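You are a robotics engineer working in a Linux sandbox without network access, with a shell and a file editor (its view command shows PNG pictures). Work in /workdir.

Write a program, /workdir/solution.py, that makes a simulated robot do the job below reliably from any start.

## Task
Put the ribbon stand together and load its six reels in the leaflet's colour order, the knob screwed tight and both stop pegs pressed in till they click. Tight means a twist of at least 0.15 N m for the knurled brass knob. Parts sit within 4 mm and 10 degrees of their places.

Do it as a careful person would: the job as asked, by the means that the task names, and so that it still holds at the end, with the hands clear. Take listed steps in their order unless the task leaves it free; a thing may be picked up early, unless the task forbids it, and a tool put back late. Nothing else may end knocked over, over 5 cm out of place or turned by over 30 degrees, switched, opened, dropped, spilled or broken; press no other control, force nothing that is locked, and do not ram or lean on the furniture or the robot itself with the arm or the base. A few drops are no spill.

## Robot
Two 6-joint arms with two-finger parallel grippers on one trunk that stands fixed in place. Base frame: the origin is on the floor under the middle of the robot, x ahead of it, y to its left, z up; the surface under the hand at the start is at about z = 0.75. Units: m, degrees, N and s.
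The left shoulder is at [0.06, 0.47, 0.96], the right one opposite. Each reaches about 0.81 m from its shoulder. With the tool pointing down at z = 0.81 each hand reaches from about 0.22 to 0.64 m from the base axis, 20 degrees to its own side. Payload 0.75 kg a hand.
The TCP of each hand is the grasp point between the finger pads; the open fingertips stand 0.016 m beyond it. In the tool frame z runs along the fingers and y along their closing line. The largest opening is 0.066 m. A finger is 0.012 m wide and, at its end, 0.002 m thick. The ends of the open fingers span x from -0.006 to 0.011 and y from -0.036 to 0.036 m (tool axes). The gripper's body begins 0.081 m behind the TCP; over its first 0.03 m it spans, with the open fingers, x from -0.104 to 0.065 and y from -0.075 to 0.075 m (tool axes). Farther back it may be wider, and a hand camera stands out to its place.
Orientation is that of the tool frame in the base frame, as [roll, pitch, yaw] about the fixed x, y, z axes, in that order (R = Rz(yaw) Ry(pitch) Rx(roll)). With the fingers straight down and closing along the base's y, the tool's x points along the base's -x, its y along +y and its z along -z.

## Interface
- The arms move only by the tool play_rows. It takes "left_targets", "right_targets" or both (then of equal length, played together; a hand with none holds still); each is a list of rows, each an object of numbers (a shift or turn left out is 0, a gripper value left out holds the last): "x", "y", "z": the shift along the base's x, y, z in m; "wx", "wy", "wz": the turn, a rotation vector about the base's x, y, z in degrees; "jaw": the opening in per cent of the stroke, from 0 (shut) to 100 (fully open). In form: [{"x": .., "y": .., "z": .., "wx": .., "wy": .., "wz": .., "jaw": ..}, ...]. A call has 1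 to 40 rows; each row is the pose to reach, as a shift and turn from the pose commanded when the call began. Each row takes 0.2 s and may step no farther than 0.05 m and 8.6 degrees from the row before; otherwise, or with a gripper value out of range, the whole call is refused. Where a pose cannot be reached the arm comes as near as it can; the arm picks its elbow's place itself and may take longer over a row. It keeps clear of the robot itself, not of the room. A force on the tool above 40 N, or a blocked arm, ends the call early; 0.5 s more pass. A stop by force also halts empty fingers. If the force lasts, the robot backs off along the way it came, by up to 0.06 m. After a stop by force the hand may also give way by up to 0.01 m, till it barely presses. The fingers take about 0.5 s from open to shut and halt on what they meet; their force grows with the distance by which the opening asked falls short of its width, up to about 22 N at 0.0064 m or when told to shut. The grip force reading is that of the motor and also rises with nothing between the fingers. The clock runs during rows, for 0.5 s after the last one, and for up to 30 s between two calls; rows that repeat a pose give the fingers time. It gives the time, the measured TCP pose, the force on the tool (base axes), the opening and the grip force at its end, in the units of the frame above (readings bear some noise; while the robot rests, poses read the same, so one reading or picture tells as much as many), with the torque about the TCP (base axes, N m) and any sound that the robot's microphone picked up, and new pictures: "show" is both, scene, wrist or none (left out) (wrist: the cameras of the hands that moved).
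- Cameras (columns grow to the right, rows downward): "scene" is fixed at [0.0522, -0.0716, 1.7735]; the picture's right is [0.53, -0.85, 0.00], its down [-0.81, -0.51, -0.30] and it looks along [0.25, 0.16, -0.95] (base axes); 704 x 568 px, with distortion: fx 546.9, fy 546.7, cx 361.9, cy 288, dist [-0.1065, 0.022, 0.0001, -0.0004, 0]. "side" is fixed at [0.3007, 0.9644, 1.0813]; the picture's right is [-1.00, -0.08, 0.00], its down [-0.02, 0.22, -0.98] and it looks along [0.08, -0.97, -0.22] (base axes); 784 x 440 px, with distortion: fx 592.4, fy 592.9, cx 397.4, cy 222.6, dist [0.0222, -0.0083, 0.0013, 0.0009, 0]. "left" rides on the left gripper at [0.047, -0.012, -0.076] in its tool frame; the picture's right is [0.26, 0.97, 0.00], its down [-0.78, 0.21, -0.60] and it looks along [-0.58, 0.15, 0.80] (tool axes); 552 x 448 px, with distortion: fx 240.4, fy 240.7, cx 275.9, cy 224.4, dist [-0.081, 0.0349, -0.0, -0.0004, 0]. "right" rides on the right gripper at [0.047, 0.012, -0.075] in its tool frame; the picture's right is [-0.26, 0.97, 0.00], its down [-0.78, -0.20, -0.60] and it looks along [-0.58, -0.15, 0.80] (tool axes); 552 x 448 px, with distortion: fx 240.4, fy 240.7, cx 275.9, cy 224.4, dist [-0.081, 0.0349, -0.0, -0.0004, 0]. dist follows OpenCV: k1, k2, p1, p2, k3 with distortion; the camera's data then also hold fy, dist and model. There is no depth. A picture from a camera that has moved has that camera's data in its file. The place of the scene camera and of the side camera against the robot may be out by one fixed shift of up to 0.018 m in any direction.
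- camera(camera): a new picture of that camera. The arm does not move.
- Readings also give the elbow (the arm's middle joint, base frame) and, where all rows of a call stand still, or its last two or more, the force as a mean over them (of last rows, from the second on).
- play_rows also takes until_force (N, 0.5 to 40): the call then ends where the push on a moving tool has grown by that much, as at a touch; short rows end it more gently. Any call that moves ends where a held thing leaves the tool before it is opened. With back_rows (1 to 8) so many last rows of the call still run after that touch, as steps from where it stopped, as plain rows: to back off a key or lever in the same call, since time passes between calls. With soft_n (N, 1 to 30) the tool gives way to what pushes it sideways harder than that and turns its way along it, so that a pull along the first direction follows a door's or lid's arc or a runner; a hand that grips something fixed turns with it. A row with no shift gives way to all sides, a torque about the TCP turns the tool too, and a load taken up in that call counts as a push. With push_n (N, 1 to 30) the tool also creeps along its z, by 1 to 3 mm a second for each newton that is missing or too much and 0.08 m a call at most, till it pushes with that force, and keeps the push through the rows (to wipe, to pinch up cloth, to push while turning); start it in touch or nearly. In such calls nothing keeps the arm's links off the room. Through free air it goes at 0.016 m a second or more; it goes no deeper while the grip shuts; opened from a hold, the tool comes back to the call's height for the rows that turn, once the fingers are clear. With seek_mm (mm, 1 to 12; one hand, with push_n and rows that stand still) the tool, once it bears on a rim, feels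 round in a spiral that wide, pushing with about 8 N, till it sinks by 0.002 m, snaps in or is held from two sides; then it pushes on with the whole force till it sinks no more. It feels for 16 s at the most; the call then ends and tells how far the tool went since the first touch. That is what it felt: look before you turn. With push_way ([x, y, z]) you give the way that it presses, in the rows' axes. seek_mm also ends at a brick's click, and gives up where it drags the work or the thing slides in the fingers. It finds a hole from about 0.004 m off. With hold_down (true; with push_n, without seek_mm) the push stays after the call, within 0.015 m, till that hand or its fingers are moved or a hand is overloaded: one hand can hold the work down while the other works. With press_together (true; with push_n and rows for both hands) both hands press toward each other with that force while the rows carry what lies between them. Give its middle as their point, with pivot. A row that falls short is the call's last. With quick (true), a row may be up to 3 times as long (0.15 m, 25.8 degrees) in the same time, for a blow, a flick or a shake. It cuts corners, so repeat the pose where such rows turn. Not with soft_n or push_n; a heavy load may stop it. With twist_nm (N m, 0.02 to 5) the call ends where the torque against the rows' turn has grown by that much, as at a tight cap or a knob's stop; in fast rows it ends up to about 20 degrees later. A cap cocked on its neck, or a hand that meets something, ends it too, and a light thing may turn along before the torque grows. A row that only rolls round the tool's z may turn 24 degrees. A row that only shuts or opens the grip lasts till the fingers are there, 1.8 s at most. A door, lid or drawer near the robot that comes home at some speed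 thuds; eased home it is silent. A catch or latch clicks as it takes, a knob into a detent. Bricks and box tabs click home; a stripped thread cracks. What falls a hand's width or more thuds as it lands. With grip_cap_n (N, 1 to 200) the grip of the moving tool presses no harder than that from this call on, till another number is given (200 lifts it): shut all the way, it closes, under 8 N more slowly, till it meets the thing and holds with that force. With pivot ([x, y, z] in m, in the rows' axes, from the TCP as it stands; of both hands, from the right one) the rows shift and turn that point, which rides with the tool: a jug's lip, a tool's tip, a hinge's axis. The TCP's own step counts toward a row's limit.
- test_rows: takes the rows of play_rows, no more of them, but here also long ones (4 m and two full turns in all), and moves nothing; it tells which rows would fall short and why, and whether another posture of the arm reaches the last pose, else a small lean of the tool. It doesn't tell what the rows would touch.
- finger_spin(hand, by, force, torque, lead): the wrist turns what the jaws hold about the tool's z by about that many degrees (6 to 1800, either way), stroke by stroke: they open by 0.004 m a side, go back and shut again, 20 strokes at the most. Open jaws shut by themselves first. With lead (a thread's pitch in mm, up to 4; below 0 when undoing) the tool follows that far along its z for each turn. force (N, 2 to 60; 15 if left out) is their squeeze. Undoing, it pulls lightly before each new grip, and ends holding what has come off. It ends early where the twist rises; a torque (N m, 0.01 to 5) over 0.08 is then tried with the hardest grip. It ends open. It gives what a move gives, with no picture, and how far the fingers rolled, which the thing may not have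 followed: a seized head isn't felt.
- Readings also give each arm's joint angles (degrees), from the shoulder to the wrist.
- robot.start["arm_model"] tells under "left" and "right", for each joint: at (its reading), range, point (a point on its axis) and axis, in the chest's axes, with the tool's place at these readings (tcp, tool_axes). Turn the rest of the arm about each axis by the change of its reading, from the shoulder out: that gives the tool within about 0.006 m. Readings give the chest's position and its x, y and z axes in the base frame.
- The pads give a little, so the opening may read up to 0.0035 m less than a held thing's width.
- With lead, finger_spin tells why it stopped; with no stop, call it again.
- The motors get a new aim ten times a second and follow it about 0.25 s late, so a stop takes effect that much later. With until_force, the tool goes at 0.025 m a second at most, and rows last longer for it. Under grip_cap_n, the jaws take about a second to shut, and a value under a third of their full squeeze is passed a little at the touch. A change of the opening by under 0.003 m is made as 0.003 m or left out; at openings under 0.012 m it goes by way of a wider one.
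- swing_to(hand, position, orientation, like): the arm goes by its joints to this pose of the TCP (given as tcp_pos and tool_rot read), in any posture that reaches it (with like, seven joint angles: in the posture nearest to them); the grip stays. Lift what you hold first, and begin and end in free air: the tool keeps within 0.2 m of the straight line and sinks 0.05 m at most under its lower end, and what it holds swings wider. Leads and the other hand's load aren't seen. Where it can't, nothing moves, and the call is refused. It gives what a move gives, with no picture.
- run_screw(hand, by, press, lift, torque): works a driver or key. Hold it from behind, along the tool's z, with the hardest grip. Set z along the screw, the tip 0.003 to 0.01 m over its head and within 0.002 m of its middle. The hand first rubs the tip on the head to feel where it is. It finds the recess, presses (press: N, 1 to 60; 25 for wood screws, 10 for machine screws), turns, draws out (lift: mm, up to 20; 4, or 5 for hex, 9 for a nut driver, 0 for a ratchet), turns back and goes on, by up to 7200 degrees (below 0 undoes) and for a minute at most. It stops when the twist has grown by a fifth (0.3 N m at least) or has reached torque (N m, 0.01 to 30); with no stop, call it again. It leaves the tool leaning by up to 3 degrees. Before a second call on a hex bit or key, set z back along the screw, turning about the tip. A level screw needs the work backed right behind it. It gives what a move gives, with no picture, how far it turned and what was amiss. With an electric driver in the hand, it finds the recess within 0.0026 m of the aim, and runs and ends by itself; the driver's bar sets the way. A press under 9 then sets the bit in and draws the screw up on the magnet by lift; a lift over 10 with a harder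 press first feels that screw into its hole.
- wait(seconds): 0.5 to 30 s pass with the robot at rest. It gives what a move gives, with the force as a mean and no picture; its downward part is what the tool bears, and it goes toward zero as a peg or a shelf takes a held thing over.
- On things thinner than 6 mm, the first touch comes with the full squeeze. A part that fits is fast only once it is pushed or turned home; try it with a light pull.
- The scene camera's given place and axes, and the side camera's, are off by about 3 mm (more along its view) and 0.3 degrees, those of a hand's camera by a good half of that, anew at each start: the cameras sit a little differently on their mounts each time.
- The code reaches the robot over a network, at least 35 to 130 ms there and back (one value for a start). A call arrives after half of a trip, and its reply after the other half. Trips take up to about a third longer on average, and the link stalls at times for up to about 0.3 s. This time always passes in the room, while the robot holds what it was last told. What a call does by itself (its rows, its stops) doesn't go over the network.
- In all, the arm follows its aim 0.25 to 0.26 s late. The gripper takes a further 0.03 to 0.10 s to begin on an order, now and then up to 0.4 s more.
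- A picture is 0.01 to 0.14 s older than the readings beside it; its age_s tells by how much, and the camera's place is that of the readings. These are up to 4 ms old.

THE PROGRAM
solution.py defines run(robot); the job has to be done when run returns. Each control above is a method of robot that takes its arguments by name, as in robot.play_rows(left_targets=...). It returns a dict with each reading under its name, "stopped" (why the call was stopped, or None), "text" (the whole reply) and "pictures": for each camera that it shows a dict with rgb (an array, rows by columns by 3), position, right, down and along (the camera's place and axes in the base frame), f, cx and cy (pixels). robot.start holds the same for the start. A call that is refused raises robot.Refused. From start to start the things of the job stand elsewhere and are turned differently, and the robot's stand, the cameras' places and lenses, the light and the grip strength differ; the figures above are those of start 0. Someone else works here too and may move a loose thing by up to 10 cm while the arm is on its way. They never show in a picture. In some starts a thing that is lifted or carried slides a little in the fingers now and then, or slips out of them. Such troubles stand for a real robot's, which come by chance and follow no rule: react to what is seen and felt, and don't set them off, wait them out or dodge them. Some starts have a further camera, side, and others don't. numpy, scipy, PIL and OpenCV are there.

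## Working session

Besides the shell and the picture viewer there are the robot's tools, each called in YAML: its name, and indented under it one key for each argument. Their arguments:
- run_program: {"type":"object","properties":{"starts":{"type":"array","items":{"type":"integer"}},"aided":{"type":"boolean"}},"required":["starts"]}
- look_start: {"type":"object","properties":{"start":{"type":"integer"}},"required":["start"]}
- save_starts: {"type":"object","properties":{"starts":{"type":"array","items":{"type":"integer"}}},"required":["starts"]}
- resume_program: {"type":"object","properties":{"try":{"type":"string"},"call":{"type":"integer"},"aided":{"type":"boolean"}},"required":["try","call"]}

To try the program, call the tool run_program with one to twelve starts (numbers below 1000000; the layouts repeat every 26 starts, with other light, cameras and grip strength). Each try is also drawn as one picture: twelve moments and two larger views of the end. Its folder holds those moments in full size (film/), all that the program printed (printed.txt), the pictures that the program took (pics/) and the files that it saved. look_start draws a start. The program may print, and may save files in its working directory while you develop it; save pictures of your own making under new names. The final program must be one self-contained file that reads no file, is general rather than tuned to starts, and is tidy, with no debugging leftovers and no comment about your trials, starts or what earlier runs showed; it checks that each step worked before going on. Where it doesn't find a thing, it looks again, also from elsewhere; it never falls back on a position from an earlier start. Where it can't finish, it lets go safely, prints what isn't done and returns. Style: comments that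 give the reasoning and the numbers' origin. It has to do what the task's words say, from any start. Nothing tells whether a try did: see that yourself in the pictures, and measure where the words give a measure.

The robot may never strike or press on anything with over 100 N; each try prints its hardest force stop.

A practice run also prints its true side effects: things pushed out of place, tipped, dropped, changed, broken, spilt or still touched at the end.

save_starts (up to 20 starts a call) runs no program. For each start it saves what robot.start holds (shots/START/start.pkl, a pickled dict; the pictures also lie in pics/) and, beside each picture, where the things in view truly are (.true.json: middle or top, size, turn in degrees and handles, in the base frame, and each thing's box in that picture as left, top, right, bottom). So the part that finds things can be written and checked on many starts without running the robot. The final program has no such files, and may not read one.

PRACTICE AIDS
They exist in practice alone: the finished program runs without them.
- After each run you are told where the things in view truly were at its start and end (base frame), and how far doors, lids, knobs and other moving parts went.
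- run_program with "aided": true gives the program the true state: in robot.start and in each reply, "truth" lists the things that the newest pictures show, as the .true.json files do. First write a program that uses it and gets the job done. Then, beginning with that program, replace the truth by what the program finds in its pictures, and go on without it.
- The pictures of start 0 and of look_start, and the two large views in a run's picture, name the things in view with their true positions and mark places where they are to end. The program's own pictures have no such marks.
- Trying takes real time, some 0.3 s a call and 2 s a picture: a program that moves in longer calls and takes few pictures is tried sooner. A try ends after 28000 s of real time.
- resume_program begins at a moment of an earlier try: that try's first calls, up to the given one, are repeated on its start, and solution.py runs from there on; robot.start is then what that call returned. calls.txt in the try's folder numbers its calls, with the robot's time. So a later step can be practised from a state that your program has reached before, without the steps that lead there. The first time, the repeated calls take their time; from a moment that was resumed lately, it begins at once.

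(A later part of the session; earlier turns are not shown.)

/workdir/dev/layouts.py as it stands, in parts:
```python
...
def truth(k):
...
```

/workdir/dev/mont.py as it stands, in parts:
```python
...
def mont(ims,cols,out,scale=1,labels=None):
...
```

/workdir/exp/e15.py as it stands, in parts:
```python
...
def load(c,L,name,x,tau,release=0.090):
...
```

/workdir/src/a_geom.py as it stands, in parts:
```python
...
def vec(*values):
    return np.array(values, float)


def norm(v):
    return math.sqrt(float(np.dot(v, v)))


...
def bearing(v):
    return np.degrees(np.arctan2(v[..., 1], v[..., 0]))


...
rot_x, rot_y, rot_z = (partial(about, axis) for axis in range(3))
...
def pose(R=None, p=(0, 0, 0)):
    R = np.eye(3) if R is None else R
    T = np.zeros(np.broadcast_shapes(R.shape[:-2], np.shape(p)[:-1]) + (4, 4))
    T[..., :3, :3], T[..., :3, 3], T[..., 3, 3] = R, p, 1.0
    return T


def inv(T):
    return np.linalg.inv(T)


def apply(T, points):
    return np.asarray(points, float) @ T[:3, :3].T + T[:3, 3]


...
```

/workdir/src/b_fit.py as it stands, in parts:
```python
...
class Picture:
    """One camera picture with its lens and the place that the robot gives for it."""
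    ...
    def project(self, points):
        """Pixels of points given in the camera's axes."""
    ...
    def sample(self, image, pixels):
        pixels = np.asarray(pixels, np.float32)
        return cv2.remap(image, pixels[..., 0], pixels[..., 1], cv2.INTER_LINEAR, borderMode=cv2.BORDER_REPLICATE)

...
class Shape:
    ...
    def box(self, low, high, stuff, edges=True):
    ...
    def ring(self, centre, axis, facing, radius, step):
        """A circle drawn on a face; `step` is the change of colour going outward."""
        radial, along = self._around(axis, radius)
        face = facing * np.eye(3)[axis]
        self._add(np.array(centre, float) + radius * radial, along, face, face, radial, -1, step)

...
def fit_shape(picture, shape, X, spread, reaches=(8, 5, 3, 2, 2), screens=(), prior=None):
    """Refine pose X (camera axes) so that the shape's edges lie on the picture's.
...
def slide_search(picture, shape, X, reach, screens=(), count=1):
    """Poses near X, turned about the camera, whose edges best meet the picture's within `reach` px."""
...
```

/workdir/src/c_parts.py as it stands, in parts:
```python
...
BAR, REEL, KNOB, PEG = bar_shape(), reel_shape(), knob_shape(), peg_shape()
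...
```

run_program:
  starts: [27,29,30,32,33,37,38,40,44,45,46,51]
  aided: true

```text
start 27: the program ran to its end; ended at 65 s after 30 calls; force stops 0; side effects: none; picture: runs/029_start27/film.png
truly, at the start (base frame, m): ribbon stand base middle [0.582, -0.017, 0.82], turned -179.0 degrees; cross bar middle [0.365, 0.001, 0.758], turned -96.0 degrees; purple ribbon reel middle [0.516, 0.188, 0.762], turned -119.0 degrees; blue ribbon reel middle [0.457, 0.092, 0.762], turned 121.0 degrees; green ribbon reel middle [0.436, -0.115, 0.762], turned 6.0 degrees; yellow ribbon reel middle [0.661, 0.303, 0.762], turned 151.0 degrees; pink ribbon reel middle [0.496, -0.229, 0.762], turned -49.0 degrees; red ribbon reel middle [0.643, -0.157, 0.762], turned 50.0 degrees; knurled brass knob middle [0.53, -0.11, 0.758], turned -127.0 degrees; stop peg middle [0.559, -0.178, 0.756], turned -102.0 degrees; stop peg middle [0.552, 0.086, 0.756], turned -34.0 degrees; peg block middle [0.45, -0.025, 0.758], turned -90.0 degrees; spacer strip middle [0.47, -0.4, 0.754], turned -88.0 degrees; spacer strip middle [0.47, -0.453, 0.754], turned -91.0 degrees; purple album page middle [0.645, -0.39, 0.77], turned -89.0 degrees; spacer strip middle [0.47, -0.506, 0.754], turned -89.0 degrees
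truly, at the end (base frame, m): ribbon stand base middle [0.582, -0.017, 0.82], turned -179.0 degrees; cross bar middle [0.365, 0.001, 0.758], turned -96.0 degrees; purple ribbon reel middle [0.516, 0.188, 0.762], turned -119.0 degrees; blue ribbon reel middle [0.457, 0.092, 0.762], turned 121.0 degrees; green ribbon reel middle [0.436, -0.115, 0.762], turned 6.0 degrees; yellow ribbon reel middle [0.661, 0.303, 0.762], turned 151.0 degrees; pink ribbon reel middle [0.496, -0.229, 0.762], turned -49.0 degrees; red ribbon reel middle [0.643, -0.157, 0.762], turned 50.0 degrees; knurled brass knob middle [0.53, -0.11, 0.758], turned -127.0 degrees; stop peg middle [0.559, -0.178, 0.756], turned -102.0 degrees; stop peg middle [0.552, 0.086, 0.756], turned -34.0 degrees; spacer strip middle [0.47, -0.559, 0.754], turned -92.0 degrees; spacer strip middle [0.47, -0.506, 0.754], turned -89.0 degrees; teal t-shirt middle [0.513, 0.502, 0.772], its own corners (two of the hem, then the upper outer ends) [[0.461, 0.495, 0.755], [0.48, 0.503, 0.752], [0.55, 0.445, 0.751], [0.428, 0.58, 0.751]], the middle of its top edge [0.56, 0.546, 0.752], 23% lying open; album back board middle [0.47, -0.7, 0.788], turned -90.0 degrees; spacer strip middle [0.47, -0.453, 0.754], turned -91.0 degrees

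start 29: the program ran to its end; ended at 64 s after 30 calls; force stops 0; side effects: none; picture: runs/029_start29/film.png
truly, at the start (base frame, m): ribbon stand base middle [0.449, 0.101, 0.82], turned 97.0 degrees; cross bar middle [0.222, -0.07, 0.758], turned -103.0 degrees; purple ribbon reel middle [0.244, 0.238, 0.762], turned -12.0 degrees; blue ribbon reel middle [0.376, 0.259, 0.762], turned -1.0 degrees; green ribbon reel middle [0.275, -0.231, 0.762], turned 15.0 degrees; yellow ribbon reel middle [0.468, 0.322, 0.762], turned 97.0 degrees; pink ribbon reel middle [0.447, -0.064, 0.762], turned -102.0 degrees; red ribbon reel middle [0.397, -0.265, 0.762], turned 74.0 degrees; knurled brass knob middle [0.353, -0.15, 0.758], turned 150.0 degrees; stop peg middle [0.318, 0.216, 0.756], turned 124.0 degrees; stop peg middle [0.293, 0.121, 0.756], turned 0.0 degrees; peg block middle [0.3, -0.025, 0.758], turned -90.0 degrees; ribbon stand leaflet middle [0.643, 0.082, 0.883], turned -87.0 degrees; spacer strip middle [0.32, -0.4, 0.754], turned -88.0 degrees
truly, at the end (base frame, m): ribbon stand base middle [0.449, 0.101, 0.82], turned 97.0 degrees; cross bar middle [0.222, -0.07, 0.758], turned -103.0 degrees; purple ribbon reel middle [0.244, 0.238, 0.762], turned -12.0 degrees; blue ribbon reel middle [0.376, 0.259, 0.762], turned -1.0 degrees; green ribbon reel middle [0.275, -0.231, 0.762], turned 15.0 degrees; yellow ribbon reel middle [0.468, 0.322, 0.762], turned 97.0 degrees; pink ribbon reel middle [0.447, -0.064, 0.762], turned -102.0 degrees; red ribbon reel middle [0.397, -0.265, 0.762], turned 74.0 degrees; knurled brass knob middle [0.353, -0.15, 0.758], turned 150.0 degrees; stop peg middle [0.318, 0.216, 0.756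], turned 124.0 degrees; stop peg middle [0.293, 0.121, 0.756], turned 0.0 degrees; teal t-shirt middle [0.363, 0.502, 0.772], its own corners (two of the hem, then the upper outer ends) [[0.311, 0.495, 0.755], [0.33, 0.503, 0.752], [0.4, 0.445, 0.751], [0.278, 0.58, 0.751]], the middle of its top edge [0.41, 0.546, 0.752], 23% lying open; spacer strip middle [0.32, -0.559, 0.754], turned -92.0 degrees; spacer strip middle [0.32, -0.506, 0.754], turned -89.0 degrees; album back board middle [0.32, -0.7, 0.788], turned -90.0 degrees; white album page middle [0.495, -0.545, 0.77], turned -92.0 degrees

start 30: the program ran to its end; ended at 65 s after 30 calls; force stops 0; side effects: none; picture: runs/029_start30/film.png
truly, at the start (base frame, m): ribbon stand base middle [0.445, 0.006, 0.82], turned -86.0 degrees; cross bar middle [0.255, 0.045, 0.758], turned -80.0 degrees; purple ribbon reel middle [0.554, -0.078, 0.762], turned -180.0 degrees; blue ribbon reel middle [0.555, 0.264, 0.762], turned 73.0 degrees; green ribbon reel middle [0.497, -0.199, 0.762], turned 174.0 degrees; yellow ribbon reel middle [0.48, 0.162, 0.762], turned 166.0 degrees; pink ribbon reel middle [0.298, -0.243, 0.762], turned 113.0 degrees; red ribbon reel middle [0.391, -0.265, 0.762], turned -158.0 degrees; knurled brass knob middle [0.557, 0.18, 0.758], turned -144.0 degrees; stop peg middle [0.534, 0.074, 0.756], turned 49.0 degrees; stop peg middle [0.578, -0.181, 0.756], turned -97.0 degrees; peg block middle [0.35, -0.075, 0.758], turned -90.0 degrees; spacer strip middle [0.37, -0.45, 0.754], turned -88.0 degrees; purple album page middle [0.545, -0.44, 0.77], turned -89.0 degrees; spacer strip middle [0.37, -0.503, 0.754], turned -91.0 degrees; spacer strip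 middle [0.37, -0.556, 0.754], turned -89.0 degrees
truly, at the end (base frame, m): ribbon stand base middle [0.445, 0.006, 0.82], turned -86.0 degrees; cross bar middle [0.255, 0.045, 0.758], turned -80.0 degrees; purple ribbon reel middle [0.554, -0.078, 0.762], turned -180.0 degrees; blue ribbon reel middle [0.555, 0.264, 0.762], turned 73.0 degrees; green ribbon reel middle [0.497, -0.199, 0.762], turned 174.0 degrees; yellow ribbon reel middle [0.48, 0.162, 0.762], turned 166.0 degrees; pink ribbon reel middle [0.298, -0.243, 0.762], turned 113.0 degrees; red ribbon reel middle [0.391, -0.265, 0.762], turned -158.0 degrees; knurled brass knob middle [0.557, 0.18, 0.758], turned -144.0 degrees; stop peg middle [0.534, 0.074, 0.756], turned 49.0 degrees; stop peg middle [0.578, -0.181, 0.756], turned -97.0 degrees; spacer strip middle [0.37, -0.556, 0.754], turned -89.0 degrees; spacer strip middle [0.37, -0.609, 0.754], turned -92.0 degrees; spacer strip middle [0.37, -0.503, 0.754], turned -91.0 degrees; teal t-shirt middle [0.412, 0.452, 0.772], its own corners (two of the hem, then the upper outer ends) [[0.361, 0.445, 0.755], [0.38, 0.454, 0.752], [0.45, 0.395, 0.751], [0.328, 0.53, 0.751]], the middle of its top edge [0.46, 0.497, 0.752], 23% lying open; spacer strip middle [0.37, -0.45, 0.754], turned -88.0 degrees

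start 32: the program ran to its end; ended at 65 s after 30 calls; force stops 0; side effects: none; picture: runs/029_start32/film.png
truly, at the start (base frame, m): ribbon stand base middle [0.596, 0.06, 0.82], turned 106.0 degrees; cross bar middle [0.363, 0.124, 0.758], turned -100.0 degrees; purple ribbon reel middle [0.417, 0.308, 0.762], turned -41.0 degrees; blue ribbon reel middle [0.469, 0.174, 0.762], turned -100.0 degrees; green ribbon reel middle [0.415, -0.179, 0.762], turned -179.0 degrees; yellow ribbon reel middle [0.639, 0.355, 0.762], turned -37.0 degrees; pink ribbon reel middle [0.44, -0.069, 0.762], turned -87.0 degrees; red ribbon reel middle [0.559, -0.18, 0.762], turned -32.0 degrees; knurled brass knob middle [0.376, -0.095, 0.758], turned 159.0 degrees; stop peg middle [0.495, 0.086, 0.756], turned 87.0 degrees; stop peg middle [0.5, -0.089, 0.756], turned -11.0 degrees; peg block middle [0.45, 0.025, 0.758], turned -90.0 degrees; spacer strip middle [0.47, -0.35, 0.754], turned -88.0 degrees; spacer strip middle [0.47, -0.403, 0.754], turned -91.0 degrees; spacer strip middle [0.47, -0.456, 0.754], turned -89.0 degrees; purple album page middle [0.645, -0.34, 0.77], turned -89.0 degrees
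truly, at the end (base frame, m): ribbon stand base middle [0.596, 0.06, 0.82], turned 106.0 degrees; cross bar middle [0.363, 0.124, 0.758], turned -100.0 degrees; purple ribbon reel middle [0.417, 0.308, 0.762], turned -41.0 degrees; blue ribbon reel middle [0.469, 0.174, 0.762], turned -100.0 degrees; green ribbon reel middle [0.415, -0.179, 0.762], turned -179.0 degrees; yellow ribbon reel middle [0.639, 0.355, 0.762], turned -37.0 degrees; pink ribbon reel middle [0.44, -0.069, 0.762], turned -87.0 degrees; red ribbon reel middle [0.559, -0.18, 0.762], turned -32.0 degrees; knurled brass knob middle [0.376, -0.095, 0.758], turned 159.0 degrees; stop peg middle [0.495, 0.086, 0.756], turned 87.0 degrees; stop peg middle [0.5, -0.089, 0.756], turned -11.0 degrees; album back board middle [0.47, -0.65, 0.788], turned -90.0 degrees; spacer strip middle [0.47, -0.509, 0.754], turned -92.0 degrees; teal t-shirt middle [0.513, 0.552, 0.772], its own corners (two of the hem, then the upper outer ends) [[0.461, 0.545, 0.755], [0.48, 0.553, 0.752], [0.55, 0.495, 0.751], [0.428, 0.63, 0.751]], the middle of its top edge [0.56, 0.596, 0.752], 23% lying open; spacer strip middle [0.47, -0.456, 0.754], turned -89.0 degrees; spacer strip middle [0.47, -0.403, 0.754], turned -91.0 degrees

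start 33: the program ran to its end; ended at 64 s after 30 calls; force stops 0; side effects: none; picture: runs/029_start33/film.png
truly, at the start (base frame, m): ribbon stand base middle [0.474, 0.039, 0.82], turned -70.0 degrees; cross bar middle [0.299, 0.047, 0.758], turned 95.0 degrees; purple ribbon reel middle [0.416, 0.213, 0.762], turned -171.0 degrees; blue ribbon reel middle [0.497, 0.212, 0.762], turned -17.0 degrees; green ribbon reel middle [0.327, -0.241, 0.762], turned -96.0 degrees; yellow ribbon reel middle [0.281, 0.287, 0.762], turned -21.0 degrees; pink ribbon reel middle [0.504, -0.165, 0.762], turned 94.0 degrees; red ribbon reel middle [0.518, -0.262, 0.762], turned 40.0 degrees; knurled brass knob middle [0.405, -0.197, 0.758], turned 39.0 degrees; stop peg middle [0.261, -0.155, 0.756], turned -142.0 degrees; stop peg middle [0.242, 0.023, 0.756], turned 30.0 degrees; peg block middle [0.35, -0.075, 0.758], turned -90.0 degrees; teal t-shirt middle [0.412, 0.452, 0.772], its own corners (two of the hem, then the upper outer ends) [[0.361, 0.445, 0.755], [0.38, 0.453, 0.752], [0.45, 0.395, 0.751], [0.328, 0.53, 0.751]], the middle of its top edge [0.46, 0.496, 0.752], 23% lying open; ribbon stand leaflet middle [0.681, -0.079, 0.883], turned -87.0 degrees
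truly, at the end (base frame, m): ribbon stand base middle [0.474, 0.039, 0.82], turned -70.0 degrees; cross bar middle [0.299, 0.047, 0.758], turned 95.0 degrees; purple ribbon reel middle [0.416, 0.213, 0.762], turned -171.0 degrees; blue ribbon reel middle [0.497, 0.212, 0.762], turned -17.0 degrees; green ribbon reel middle [0.327, -0.241, 0.762], turned -96.0 degrees; yellow ribbon reel middle [0.281, 0.287, 0.762], turned -21.0 degrees; pink ribbon reel middle [0.504, -0.165, 0.762], turned 94.0 degrees; red ribbon reel middle [0.518, -0.262, 0.762], turned 40.0 degrees; knurled brass knob middle [0.405, -0.197, 0.758], turned 39.0 degrees; stop peg middle [0.261, -0.155, 0.756], turned -142.0 degrees; stop peg middle [0.242, 0.023, 0.756], turned 30.0 degrees; spacer strip middle [0.37, -0.556, 0.754], turned -89.0 degrees; spacer strip middle [0.37, -0.609, 0.754], turned -92.0 degrees; spacer strip middle [0.37, -0.503, 0.754], turned -91.0 degrees; teal t-shirt middle [0.412, 0.452, 0.772], its own corners (two of the hem, then the upper outer ends) [[0.361, 0.445, 0.755], [0.38, 0.453, 0.752], [0.45, 0.395, 0.751], [0.328, 0.53, 0.751]], the middle of its top edge [0.46, 0.496, 0.752], 23% lying open; spacer strip middle [0.37, -0.45, 0.754], turned -88.0 degrees

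start 37: the program ran to its end; ended at 64 s after 30 calls; force stops 0; side effects: none; picture: runs/029_start37/film.png
truly, at the start (base frame, m): ribbon stand base middle [0.497, -0.004, 0.82], turned 89.0 degrees; cross bar middle [0.255, -0.046, 0.758], turned -98.0 degrees; purple ribbon reel middle [0.457, 0.194, 0.762], turned -140.0 degrees; blue ribbon reel middle [0.259, 0.192, 0.762], turned -96.0 degrees; green ribbon reel middle [0.363, -0.283, 0.762], turned 136.0 degrees; yellow ribbon reel middle [0.339, 0.024, 0.762], turned 115.0 degrees; pink ribbon reel middle [0.494, -0.255, 0.762], turned -27.0 degrees; red ribbon reel middle [0.447, -0.162, 0.762], turned 33.0 degrees; knurled brass knob middle [0.362, 0.166, 0.758], turned 8.0 degrees; stop peg middle [0.345, 0.105, 0.756], turned -173.0 degrees; stop peg middle [0.28, -0.265, 0.756], turned 86.0 degrees; peg block middle [0.35, -0.075, 0.758], turned -90.0 degrees; spacer strip middle [0.37, -0.45, 0.754], turned -88.0 degrees; spacer strip middle [0.37, -0.503, 0.754], turned -91.0 degrees; purple album page middle [0.545, -0.44, 0.77], turned -89.0 degrees; ribbon stand leaflet middle [0.694, -0.033, 0.883], turned -87.0 degrees
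truly, at the end (base frame, m): ribbon stand base middle [0.497, -0.004, 0.82], turned 89.0 degrees; cross bar middle [0.255, -0.046, 0.758], turned -98.0 degrees; purple ribbon reel middle [0.457, 0.194, 0.762], turned -140.0 degrees; blue ribbon reel middle [0.259, 0.192, 0.762], turned -96.0 degrees; green ribbon reel middle [0.363, -0.283, 0.762], turned 136.0 degrees; yellow ribbon reel middle [0.339, 0.024, 0.762], turned 115.0 degrees; pink ribbon reel middle [0.494, -0.255, 0.762], turned -27.0 degrees; red ribbon reel middle [0.447, -0.162, 0.762], turned 33.0 degrees; knurled brass knob middle [0.362, 0.166, 0.758], turned 8.0 degrees; stop peg middle [0.345, 0.105, 0.756], turned -173.0 degrees; stop peg middle [0.28, -0.265, 0.756], turned 86.0 degrees; spacer strip middle [0.37, -0.556, 0.754], turned -89.0 degrees; spacer strip middle [0.37, -0.609, 0.754], turned -92.0 degrees; spacer strip middle [0.37, -0.503, 0.754], turned -91.0 degrees; teal t-shirt middle [0.412, 0.452, 0.772], its own corners (two of the hem, then the upper outer ends) [[0.361, 0.445, 0.755], [0.38, 0.454, 0.752], [0.45, 0.395, 0.751], [0.328, 0.53, 0.751]], the middle of its top edge [0.46, 0.497, 0.752], 23% lying open; spacer strip middle [0.37, -0.45, 0.754], turned -88.0 degrees

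start 38: the program ran to its end; ended at 64 s after 30 calls; force stops 0; side effects: none; picture: runs/029_start38/film.png
truly, at the start (base frame, m): ribbon stand base middle [0.544, -0.016, 0.82], turned 114.0 degrees; cross bar middle [0.297, 0.112, 0.758], turned -82.0 degrees; purple ribbon reel middle [0.501, 0.265, 0.762], turned 163.0 degrees; blue ribbon reel middle [0.524, 0.174, 0.762], turned 57.0 degrees; green ribbon reel middle [0.393, -0.139, 0.762], turned -179.0 degrees; yellow ribbon reel middle [0.347, 0.345, 0.762], turned 52.0 degrees; pink ribbon reel middle [0.397, 0.176, 0.762], turned 35.0 degrees; red ribbon reel middle [0.592, -0.229, 0.762], turned 165.0 degrees; knurled brass knob middle [0.299, -0.239, 0.758], turned -109.0 degrees; stop peg middle [0.516, -0.172, 0.756], turned 66.0 degrees; stop peg middle [0.46, -0.212, 0.756], turned 72.0 degrees; peg block middle [0.4, -0.025, 0.758], turned -90.0 degrees; spacer strip middle [0.42, -0.4, 0.754], turned -88.0 degrees
truly, at the end (base frame, m): ribbon stand base middle [0.544, -0.016, 0.82], turned 114.0 degrees; cross bar middle [0.297, 0.112, 0.758], turned -82.0 degrees; purple ribbon reel middle [0.501, 0.265, 0.762], turned 163.0 degrees; blue ribbon reel middle [0.524, 0.174, 0.762], turned 57.0 degrees; green ribbon reel middle [0.393, -0.139, 0.762], turned -179.0 degrees; yellow ribbon reel middle [0.347, 0.345, 0.762], turned 52.0 degrees; pink ribbon reel middle [0.397, 0.176, 0.762], turned 35.0 degrees; red ribbon reel middle [0.592, -0.229, 0.762], turned 165.0 degrees; knurled brass knob middle [0.299, -0.239, 0.758], turned -109.0 degrees; stop peg middle [0.516, -0.172, 0.756], turned 66.0 degrees; stop peg middle [0.46, -0.212, 0.756], turned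 72.0 degrees; spacer strip middle [0.42, -0.559, 0.754], turned -92.0 degrees; teal t-shirt middle [0.463, 0.502, 0.772], its own corners (two of the hem, then the upper outer ends) [[0.411, 0.495, 0.755], [0.43, 0.503, 0.752], [0.5, 0.445, 0.751], [0.378, 0.58, 0.751]], the middle of its top edge [0.51, 0.546, 0.752], 23% lying open; spacer strip middle [0.42, -0.506, 0.754], turned -89.0 degrees; album back board middle [0.42, -0.7, 0.788], turned -90.0 degrees; spacer strip middle [0.42, -0.453, 0.754], turned -91.0 degrees

start 40: the program ran to its end; ended at 66 s after 30 calls; force stops 0; side effects: none; picture: runs/029_start40/film.png
truly, at the start (base frame, m): ribbon stand base middle [0.413, 0.027, 0.82], turned -88.0 degrees; cross bar middle [0.23, 0.034, 0.758], turned -104.0 degrees; purple ribbon reel middle [0.305, 0.282, 0.762], turned 25.0 degrees; blue ribbon reel middle [0.445, 0.208, 0.762], turned -152.0 degrees; green ribbon reel middle [0.23, -0.153, 0.762], turned -104.0 degrees; yellow ribbon reel middle [0.466, 0.378, 0.762], turned 157.0 degrees; pink ribbon reel middle [0.367, -0.175, 0.762], turned -165.0 degrees; red ribbon reel middle [0.347, -0.263, 0.762], turned -92.0 degrees; knurled brass knob middle [0.253, 0.41, 0.758], turned 137.0 degrees; stop peg middle [0.293, -0.182, 0.756], turned 142.0 degrees; stop peg middle [0.436, -0.111, 0.756], turned -9.0 degrees; peg block middle [0.3, -0.025, 0.758], turned -90.0 degrees; ribbon stand leaflet middle [0.616, -0.042, 0.883], turned -96.0 degrees; teal t-shirt middle [0.362, 0.502, 0.772], its own corners (two of the hem, then the upper outer ends) [[0.311, 0.495, 0.755], [0.33, 0.504, 0.752], [0.4, 0.445, 0.751], [0.278, 0.58, 0.751]], the middle of its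 top edge [0.41, 0.547, 0.752], 23% lying open
truly, at the end (base frame, m): ribbon stand base middle [0.413, 0.027, 0.82], turned -88.0 degrees; cross bar middle [0.23, 0.034, 0.758], turned -104.0 degrees; purple ribbon reel middle [0.305, 0.282, 0.762], turned 25.0 degrees; blue ribbon reel middle [0.445, 0.208, 0.762], turned -152.0 degrees; green ribbon reel middle [0.23, -0.153, 0.762], turned -104.0 degrees; yellow ribbon reel middle [0.466, 0.378, 0.762], turned 157.0 degrees; pink ribbon reel middle [0.367, -0.175, 0.762], turned -165.0 degrees; red ribbon reel middle [0.347, -0.263, 0.762], turned -92.0 degrees; knurled brass knob middle [0.253, 0.41, 0.758], turned 137.0 degrees; stop peg middle [0.293, -0.182, 0.756], turned 142.0 degrees; stop peg middle [0.436, -0.111, 0.756], turned -9.0 degrees; teal t-shirt middle [0.362, 0.502, 0.772], its own corners (two of the hem, then the upper outer ends) [[0.311, 0.495, 0.755], [0.33, 0.504, 0.752], [0.4, 0.445, 0.751], [0.278, 0.58, 0.751]], the middle of its top edge [0.41, 0.547, 0.752], 23% lying open; spacer strip middle [0.32, -0.559, 0.754], turned -92.0 degrees; spacer strip middle [0.32, -0.506, 0.754], turned -89.0 degrees; white album page middle [0.495, -0.545, 0.77], turned -92.0 degrees; album back board middle [0.32, -0.7, 0.788], turned -90.0 degrees

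start 44: the program ran to its end; ended at 63 s after 30 calls; force stops 0; side effects: none; picture: runs/029_start44/film.png
truly, at the start (base frame, m): ribbon stand base middle [0.534, -0.028, 0.82], turned -4.0 degrees; cross bar middle [0.3, -0.049, 0.758], turned 75.0 degrees; purple ribbon reel middle [0.392, 0.131, 0.762], turned 119.0 degrees; blue ribbon reel middle [0.563, 0.086, 0.762], turned 151.0 degrees; green ribbon reel middle [0.313, -0.269, 0.762], turned -33.0 degrees; yellow ribbon reel middle [0.576, 0.198, 0.762], turned 129.0 degrees; pink ribbon reel middle [0.417, -0.245, 0.762], turned 174.0 degrees; red ribbon reel middle [0.604, -0.301, 0.762], turned -124.0 degrees; knurled brass knob middle [0.384, -0.029, 0.758], turned -20.0 degrees; stop peg middle [0.371, -0.37, 0.756], turned 20.0 degrees; stop peg middle [0.481, -0.117, 0.756], turned -176.0 degrees; peg block middle [0.4, -0.125, 0.758], turned -90.0 degrees; spacer strip middle [0.42, -0.5, 0.754], turned -88.0 degrees; teal t-shirt middle [0.462, 0.402, 0.772], its own corners (two of the hem, then the upper outer ends) [[0.411, 0.395, 0.755], [0.43, 0.403, 0.752], [0.5, 0.345, 0.751], [0.378, 0.48, 0.751]], the middle of its top edge [0.51, 0.446, 0.752], 23% lying open; purple album page middle [0.595, -0.49, 0.77], turned -89.0 degrees; spacer strip middle [0.42, -0.553, 0.754], turned -91.0 degrees
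truly, at the end (base frame, m): ribbon stand base middle [0.534, -0.028, 0.82], turned -4.0 degrees; cross bar middle [0.3, -0.049, 0.758], turned 75.0 degrees; purple ribbon reel middle [0.392, 0.131, 0.762], turned 119.0 degrees; blue ribbon reel middle [0.563, 0.086, 0.762], turned 151.0 degrees; green ribbon reel middle [0.313, -0.269, 0.762], turned -33.0 degrees; yellow ribbon reel middle [0.576, 0.198, 0.762], turned 129.0 degrees; pink ribbon reel middle [0.417, -0.245, 0.762], turned 174.0 degrees; red ribbon reel middle [0.604, -0.301, 0.762], turned -124.0 degrees; knurled brass knob middle [0.384, -0.029, 0.758], turned -20.0 degrees; stop peg middle [0.371, -0.37, 0.756], turned 20.0 degrees; stop peg middle [0.481, -0.117, 0.756], turned -176.0 degrees; spacer strip middle [0.42, -0.553, 0.754], turned -91.0 degrees; spacer strip middle [0.42, -0.606, 0.754], turned -89.0 degrees; spacer strip middle [0.42, -0.5, 0.754], turned -88.0 degrees; spacer strip middle [0.42, -0.659, 0.754], turned -92.0 degrees; teal t-shirt middle [0.462, 0.402, 0.772], its own corners (two of the hem, then the upper outer ends) [[0.411, 0.395, 0.755], [0.43, 0.403, 0.752], [0.5, 0.345, 0.751], [0.378, 0.48, 0.751]], the middle of its top edge [0.51, 0.446, 0.752], 23% lying open

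start 45: the program ran to its end; ended at 63 s after 30 calls; force stops 0; side effects: none; picture: runs/029_start45/film.png
truly, at the start (base frame, m): ribbon stand base middle [0.552, 0.092, 0.82], turned -90.0 degrees; cross bar middle [0.55, 0.325, 0.758], turned 98.0 degrees; purple ribbon reel middle [0.464, 0.296, 0.762], turned -121.0 degrees; blue ribbon reel middle [0.331, 0.347, 0.762], turned 128.0 degrees; green ribbon reel middle [0.307, -0.135, 0.762], turned -165.0 degrees; yellow ribbon reel middle [0.304, 0.259, 0.762], turned -23.0 degrees; pink ribbon reel middle [0.317, 0.024, 0.762], turned -55.0 degrees; red ribbon reel middle [0.469, -0.098, 0.762], turned -120.0 degrees; knurled brass knob middle [0.282, 0.131, 0.758], turned 143.0 degrees; stop peg middle [0.572, -0.089, 0.756], turned 16.0 degrees; stop peg middle [0.383, 0.121, 0.756], turned -169.0 degrees; peg block middle [0.4, 0.025, 0.758], turned -90.0 degrees; spacer strip middle [0.42, -0.35, 0.754], turned -88.0 degrees; spacer strip middle [0.42, -0.403, 0.754], turned -91.0 degrees; purple album page middle [0.595, -0.34, 0.77], turned -89.0 degrees; ribbon stand leaflet middle [0.755, 0.006, 0.883], turned -90.0 degrees
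truly, at the end (base frame, m): ribbon stand base middle [0.552, 0.092, 0.82], turned -90.0 degrees; cross bar middle [0.55, 0.325, 0.758], turned 98.0 degrees; purple ribbon reel middle [0.464, 0.296, 0.762], turned -121.0 degrees; blue ribbon reel middle [0.331, 0.347, 0.762], turned 128.0 degrees; green ribbon reel middle [0.307, -0.135, 0.762], turned -165.0 degrees; yellow ribbon reel middle [0.304, 0.259, 0.762], turned -23.0 degrees; pink ribbon reel middle [0.317, 0.024, 0.762], turned -55.0 degrees; red ribbon reel middle [0.469, -0.098, 0.762], turned -120.0 degrees; knurled brass knob middle [0.282, 0.131, 0.758], turned 143.0 degrees; stop peg middle [0.572, -0.089, 0.756], turned 16.0 degrees; stop peg middle [0.383, 0.121, 0.756], turned -169.0 degrees; album back board middle [0.42, -0.65, 0.788], turned -90.0 degrees; teal t-shirt middle [0.462, 0.552, 0.772], its own corners (two of the hem, then the upper outer ends) [[0.411, 0.545, 0.755], [0.43, 0.554, 0.752], [0.5, 0.495, 0.751], [0.378, 0.63, 0.751]], the middle of its top edge [0.51, 0.597, 0.752], 23% lying open; spacer strip middle [0.42, -0.509, 0.754], turned -92.0 degrees; spacer strip middle [0.42, -0.456, 0.754], turned -89.0 degrees; spacer strip middle [0.42, -0.403, 0.754], turned -91.0 degrees

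start 46: the program ran to its end; ended at 64 s after 30 calls; force stops 0; side effects: none; picture: runs/029_start46/film.png
truly, at the start (base frame, m): ribbon stand base middle [0.526, 0.354, 0.82], turned -96.0 degrees; cross bar middle [0.28, -0.056, 0.758], turned 104.0 degrees; purple ribbon reel middle [0.478, 0.163, 0.762], turned 55.0 degrees; blue ribbon reel middle [0.341, 0.343, 0.762], turned 31.0 degrees; green ribbon reel middle [0.462, 0.029, 0.762], turned 100.0 degrees; yellow ribbon reel middle [0.367, 0.158, 0.762], turned 16.0 degrees; pink ribbon reel middle [0.406, -0.081, 0.762], turned -102.0 degrees; red ribbon reel middle [0.533, -0.155, 0.762], turned 125.0 degrees; knurled brass knob middle [0.391, -0.183, 0.758], turned -86.0 degrees; stop peg middle [0.558, -0.014, 0.756], turned -117.0 degrees; stop peg middle [0.476, -0.067, 0.756], turned -125.0 degrees; peg block middle [0.35, 0.025, 0.758], turned -90.0 degrees; teal t-shirt middle [0.413, 0.552, 0.772], its own corners (two of the hem, then the upper outer ends) [[0.361, 0.545, 0.755], [0.38, 0.553, 0.752], [0.45, 0.495, 0.751], [0.328, 0.63, 0.751]], the middle of its top edge [0.46, 0.596, 0.752], 23% lying open; spacer strip middle [0.37, -0.35, 0.754], turned -88.0 degrees; ribbon stand leaflet middle [0.699, 0.08, 0.883], turned -90.0 degrees
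truly, at the end (base frame, m): ribbon stand base middle [0.526, 0.354, 0.82], turned -96.0 degrees; cross bar middle [0.28, -0.056, 0.758], turned 104.0 degrees; purple ribbon reel middle [0.478, 0.163, 0.762], turned 55.0 degrees; blue ribbon reel middle [0.341, 0.343, 0.762], turned 31.0 degrees; green ribbon reel middle [0.462, 0.029, 0.762], turned 100.0 degrees; yellow ribbon reel middle [0.367, 0.158, 0.762], turned 16.0 degrees; pink ribbon reel middle [0.406, -0.081, 0.762], turned -102.0 degrees; red ribbon reel middle [0.533, -0.155, 0.762], turned 125.0 degrees; knurled brass knob middle [0.391, -0.183, 0.758], turned -86.0 degrees; stop peg middle [0.558, -0.014, 0.756], turned -117.0 degrees; stop peg middle [0.476, -0.067, 0.756], turned -125.0 degrees; teal t-shirt middle [0.413, 0.552, 0.772], its own corners (two of the hem, then the upper outer ends) [[0.361, 0.545, 0.755], [0.38, 0.553, 0.752], [0.45, 0.495, 0.751], [0.328, 0.63, 0.751]], the middle of its top edge [0.46, 0.596, 0.752], 23% lying open; album back board middle [0.37, -0.65, 0.788], turned -90.0 degrees; spacer strip middle [0.37, -0.509, 0.754], turned -92.0 degrees; spacer strip middle [0.37, -0.456, 0.754], turned -89.0 degrees; spacer strip middle [0.37, -0.403, 0.754], turned -91.0 degrees

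start 51: the program ran to its end; ended at 67 s after 30 calls; force stops 0; side effects: none; picture: runs/029_start51/film.png
truly, at the start (base frame, m): ribbon stand base middle [0.506, 0.004, 0.82], turned 70.0 degrees; cross bar middle [0.237, 0.151, 0.758], turned -84.0 degrees; purple ribbon reel middle [0.32, 0.328, 0.762], turned -117.0 degrees; blue ribbon reel middle [0.36, 0.164, 0.762], turned 174.0 degrees; green ribbon reel middle [0.257, -0.042, 0.762], turned -143.0 degrees; yellow ribbon reel middle [0.498, 0.261, 0.762], turned 86.0 degrees; pink ribbon reel middle [0.372, -0.083, 0.762], turned -93.0 degrees; red ribbon reel middle [0.448, -0.157, 0.762], turned -92.0 degrees; knurled brass knob middle [0.398, 0.243, 0.758], turned 89.0 degrees; stop peg middle [0.547, -0.192, 0.756], turned -49.0 degrees; stop peg middle [0.343, -0.151, 0.756], turned 136.0 degrees; peg block middle [0.35, 0.025, 0.758], turned -90.0 degrees; spacer strip middle [0.37, -0.35, 0.754], turned -88.0 degrees; spacer strip middle [0.37, -0.403, 0.754], turned -91.0 degrees; purple album page middle [0.545, -0.34, 0.77], turned -89.0 degrees; spacer strip middle [0.37, -0.456, 0.754], turned -89.0 degrees
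truly, at the end (base frame, m): ribbon stand base middle [0.506, 0.004, 0.82], turned 70.0 degrees; cross bar middle [0.237, 0.151, 0.758], turned -84.0 degrees; purple ribbon reel middle [0.32, 0.328, 0.762], turned -117.0 degrees; blue ribbon reel middle [0.36, 0.164, 0.762], turned 174.0 degrees; green ribbon reel middle [0.257, -0.042, 0.762], turned -143.0 degrees; yellow ribbon reel middle [0.498, 0.261, 0.762], turned 86.0 degrees; pink ribbon reel middle [0.372, -0.083, 0.762], turned -93.0 degrees; red ribbon reel middle [0.448, -0.157, 0.762], turned -92.0 degrees; knurled brass knob middle [0.398, 0.243, 0.758], turned 89.0 degrees; stop peg middle [0.547, -0.192, 0.756], turned -49.0 degrees; stop peg middle [0.343, -0.151, 0.756], turned 136.0 degrees; teal t-shirt middle [0.413, 0.552, 0.772], its own corners (two of the hem, then the upper outer ends) [[0.361, 0.545, 0.755], [0.38, 0.553, 0.752], [0.45, 0.495, 0.751], [0.328, 0.63, 0.751]], the middle of its top edge [0.46, 0.596, 0.752], 23% lying open; album back board middle [0.37, -0.65, 0.788], turned -90.0 degrees; spacer strip middle [0.37, -0.509, 0.754], turned -92.0 degrees; spacer strip middle [0.37, -0.456, 0.754], turned -89.0 degrees; spacer strip middle [0.37, -0.403, 0.754], turned -91.0 degrees
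```

```bash
cd /workdir && cat > dev/data.py <<'E'
from layouts import *
import os
def named(tr,W=None):
    W={} if W is None else W
    for t in tr:
        n=t['name']
        if 'yaw' not in t: continue
        if n=='stop peg':
            if any(k in W and norm(W[k][:3,3]-t['centre'])<0.003 for k in('peg1','peg2')): continue
            n='peg2' if 'peg1' in W else 'peg1'
        elif 'reel' in n: n=n.split()[0]
        elif 'knob' in n: n='knob'
        else: n={'ribbon stand base':'stand','cross bar':'bar','peg block':'block','ribbon stand leaflet':'leaflet'}.get(n)
        if n: W[n]=pose(rot_z(t['yaw']),t['centre'])
    return W
def surveys():
    out={}
    for f in sorted(glob.glob('/workdir/runs/029_start*/survey.pkl')):
        k=int(f.split('start')[1].split('/')[0]); d=pickle.load(open(f,'rb')); W=truth(k%26)
        named(d['scene']['truth'],W)
        for v in d['views']: named(v[4],W)
        d['W']=W; out[k]=d
    return out
def scenes():
    out=[(k,Picture(d['scene']['pictures']['scene']),d['W']) for k,d in surveys().items()]
    return out+[(k,Picture(pickle.load(open(f'/workdir/shots/{k}/start.pkl','rb'))['pictures']['scene']),truth(k)) for k in range(26)]
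E
python3 - <<'E'
import sys; sys.path.insert(0,'dev')
from data import *
S=surveys(); ims=[]
for k in (40,44,51):
    d=S[k]
    for i in (0,2,4,6,8): ims.append(np.ascontiguousarray(d['views'][i][3]['rgb'][...,::-1]))
mont(ims,5,'v/a.png',0.7)
for k,d in S.items(): print(k,len(d['W']),[n for n in ('leaflet','peg1','peg2','knob') if n not in d['W']],d['W']['leaflet'][:2,3],round(bearing(d['W']['leaflet'][:3,0])))
E
```

```text
Traceback (most recent call last):
  File "<stdin>", line 8, in <module>
KeyError: 'leaflet'
```

View /workdir/v/a.png

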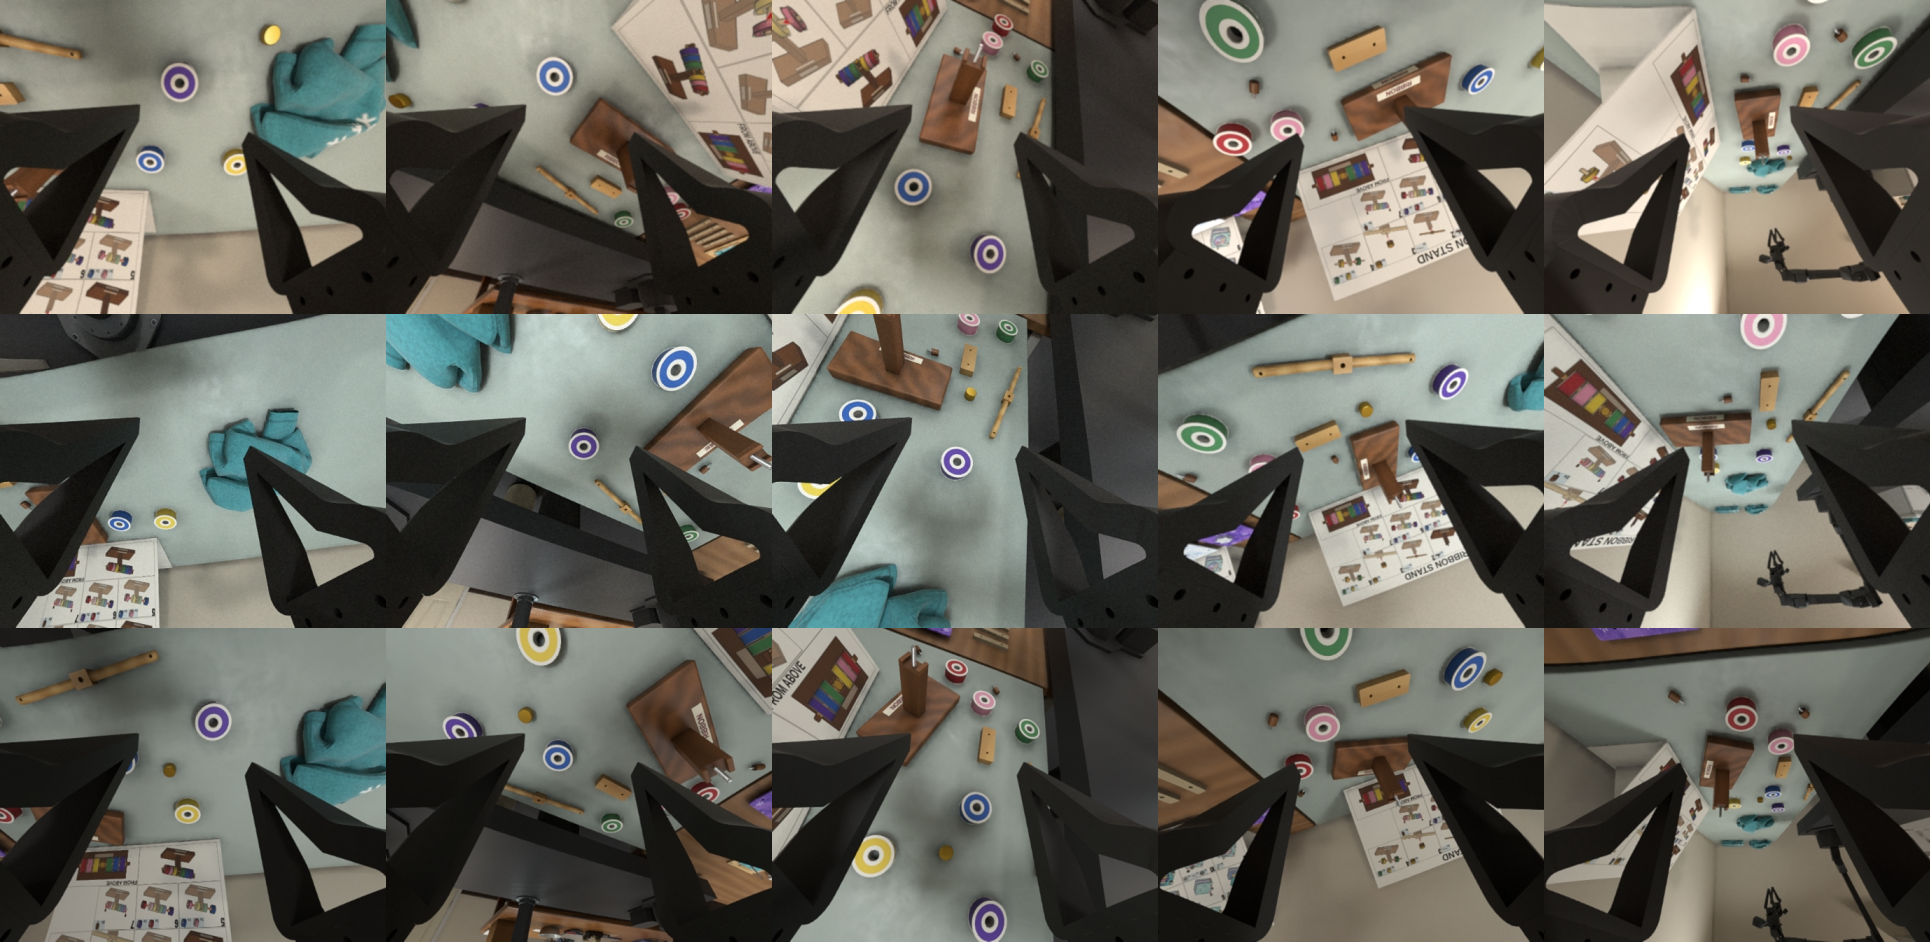

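```bash
cd /workdir && cat > dev/t_c.py <<'E'
from data import *
np.set_printoptions(precision=2)
def topview(P,z,box=(0.15,0.9,-0.5,0.65),res=0.001):
    xs,ys=np.meshgrid(np.arange(box[0],box[1],res),np.arange(box[2],box[3],res),indexing='ij')
    px=P.project(apply(inv(P.place),np.stack([xs,ys,xs*0+z],-1)))
    return P.sample(P.rgb,px)
stats={}; ims=[]
for k,P,W in scenes()[:12]:
    tv=topview(P,.76,(0.25,.6,-.2,.4),0.004); g=np.median(tv.reshape(-1,3),0)
    row=[]
    for n,T in W.items():
        if n in('leaflet',): continue
        p=T[:3,3]
        if n in COL:
            X=inv(P.place)@pose(None,p); F=max((fit_shape(P,REEL,x,vec(.1,.1,.1,.02,.02,.001)) for x in slide_search(P,REEL,X,12,count=3)),key=lambda f:f.share)
            sh=(P.place@F.X)[:3,3]-p
            t=np.arange(0,6.28,0.2); ring=lambda r:np.median(P.sample(P.rgb,P.project(apply(F.X,np.column_stack([r*np.cos(t),r*np.sin(t),t*0+.012])))[None])[0],0)
            stats.setdefault(n,[]).append(ring(.018)/g); stats.setdefault('white',[]).append(ring(.0098)/g); stats.setdefault('share',[]).append([F.share]*3)
    for n in ('knob','peg1','peg2','block','bar','stand'):
        p=W[n][:3,3]+sh
        if n=='stand': p=apply(W[n],(0.06,0,-0.047))+sh
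        if n=='bar': p=apply(W[n],(0.05,0,0.004))+sh
        crop=topview(P,p[2]+0.003,(p[0]-.03,p[0]+.03,p[1]-.03,p[1]+.03),0.0005)
        if n[:3]=='peg':
            s=cv2.GaussianBlur(crop,(0,0),4)[40:80,40:80]/g; r=s[...,0]/s[...,2]; c=s[np.unravel_index(r.argmax(),r.shape)]
        else: c=np.median(crop[54:66,54:66].reshape(-1,3),0)/g
        stats.setdefault(n[:4].rstrip('12'),[]).append(c)
        if n in('knob','peg1','peg2'): row.append(np.clip(crop/g*130,0,255).astype(np.uint8)[...,::-1])
    ims.append(np.hstack(row)); print(k,g,sh*1000)
for n,v in stats.items():
    v=np.array(v); l=np.log(v+.02); f=np.column_stack([l[:,0]-l[:,1],l[:,2]-l[:,1],l.mean(1)])
    print(n,'rgb',np.median(v,0),'lo',f.min(0),'med',np.median(f,0),'hi',f.max(0))
mont(ims,4,'v/a.png')
E
python3 dev/t_c.py
```

```text
27 [145.82 143.21 122.63] [10.95  4.77  2.11]Traceback (most recent call last):
  File "/workdir/dev/t_c.py", line 29, in <module>
    ims.append(np.hstack(row)); print(k,g,sh*1000)
               ~~~~~~~~~^^^^^
    return _nx.concatenate(arrs, 1, dtype=dtype, casting=casting)
           ~~~~~~~~~~~~~~~^^^^^^^^^^^^^^^^^^^^^^^^^^^^^^^^^^^^^^^
ValueError: all the input array dimensions except for the concatenation axis must match exactly, but along dimension 0, the array at index 0 has size 121 and the array at index 1 has size 120
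```

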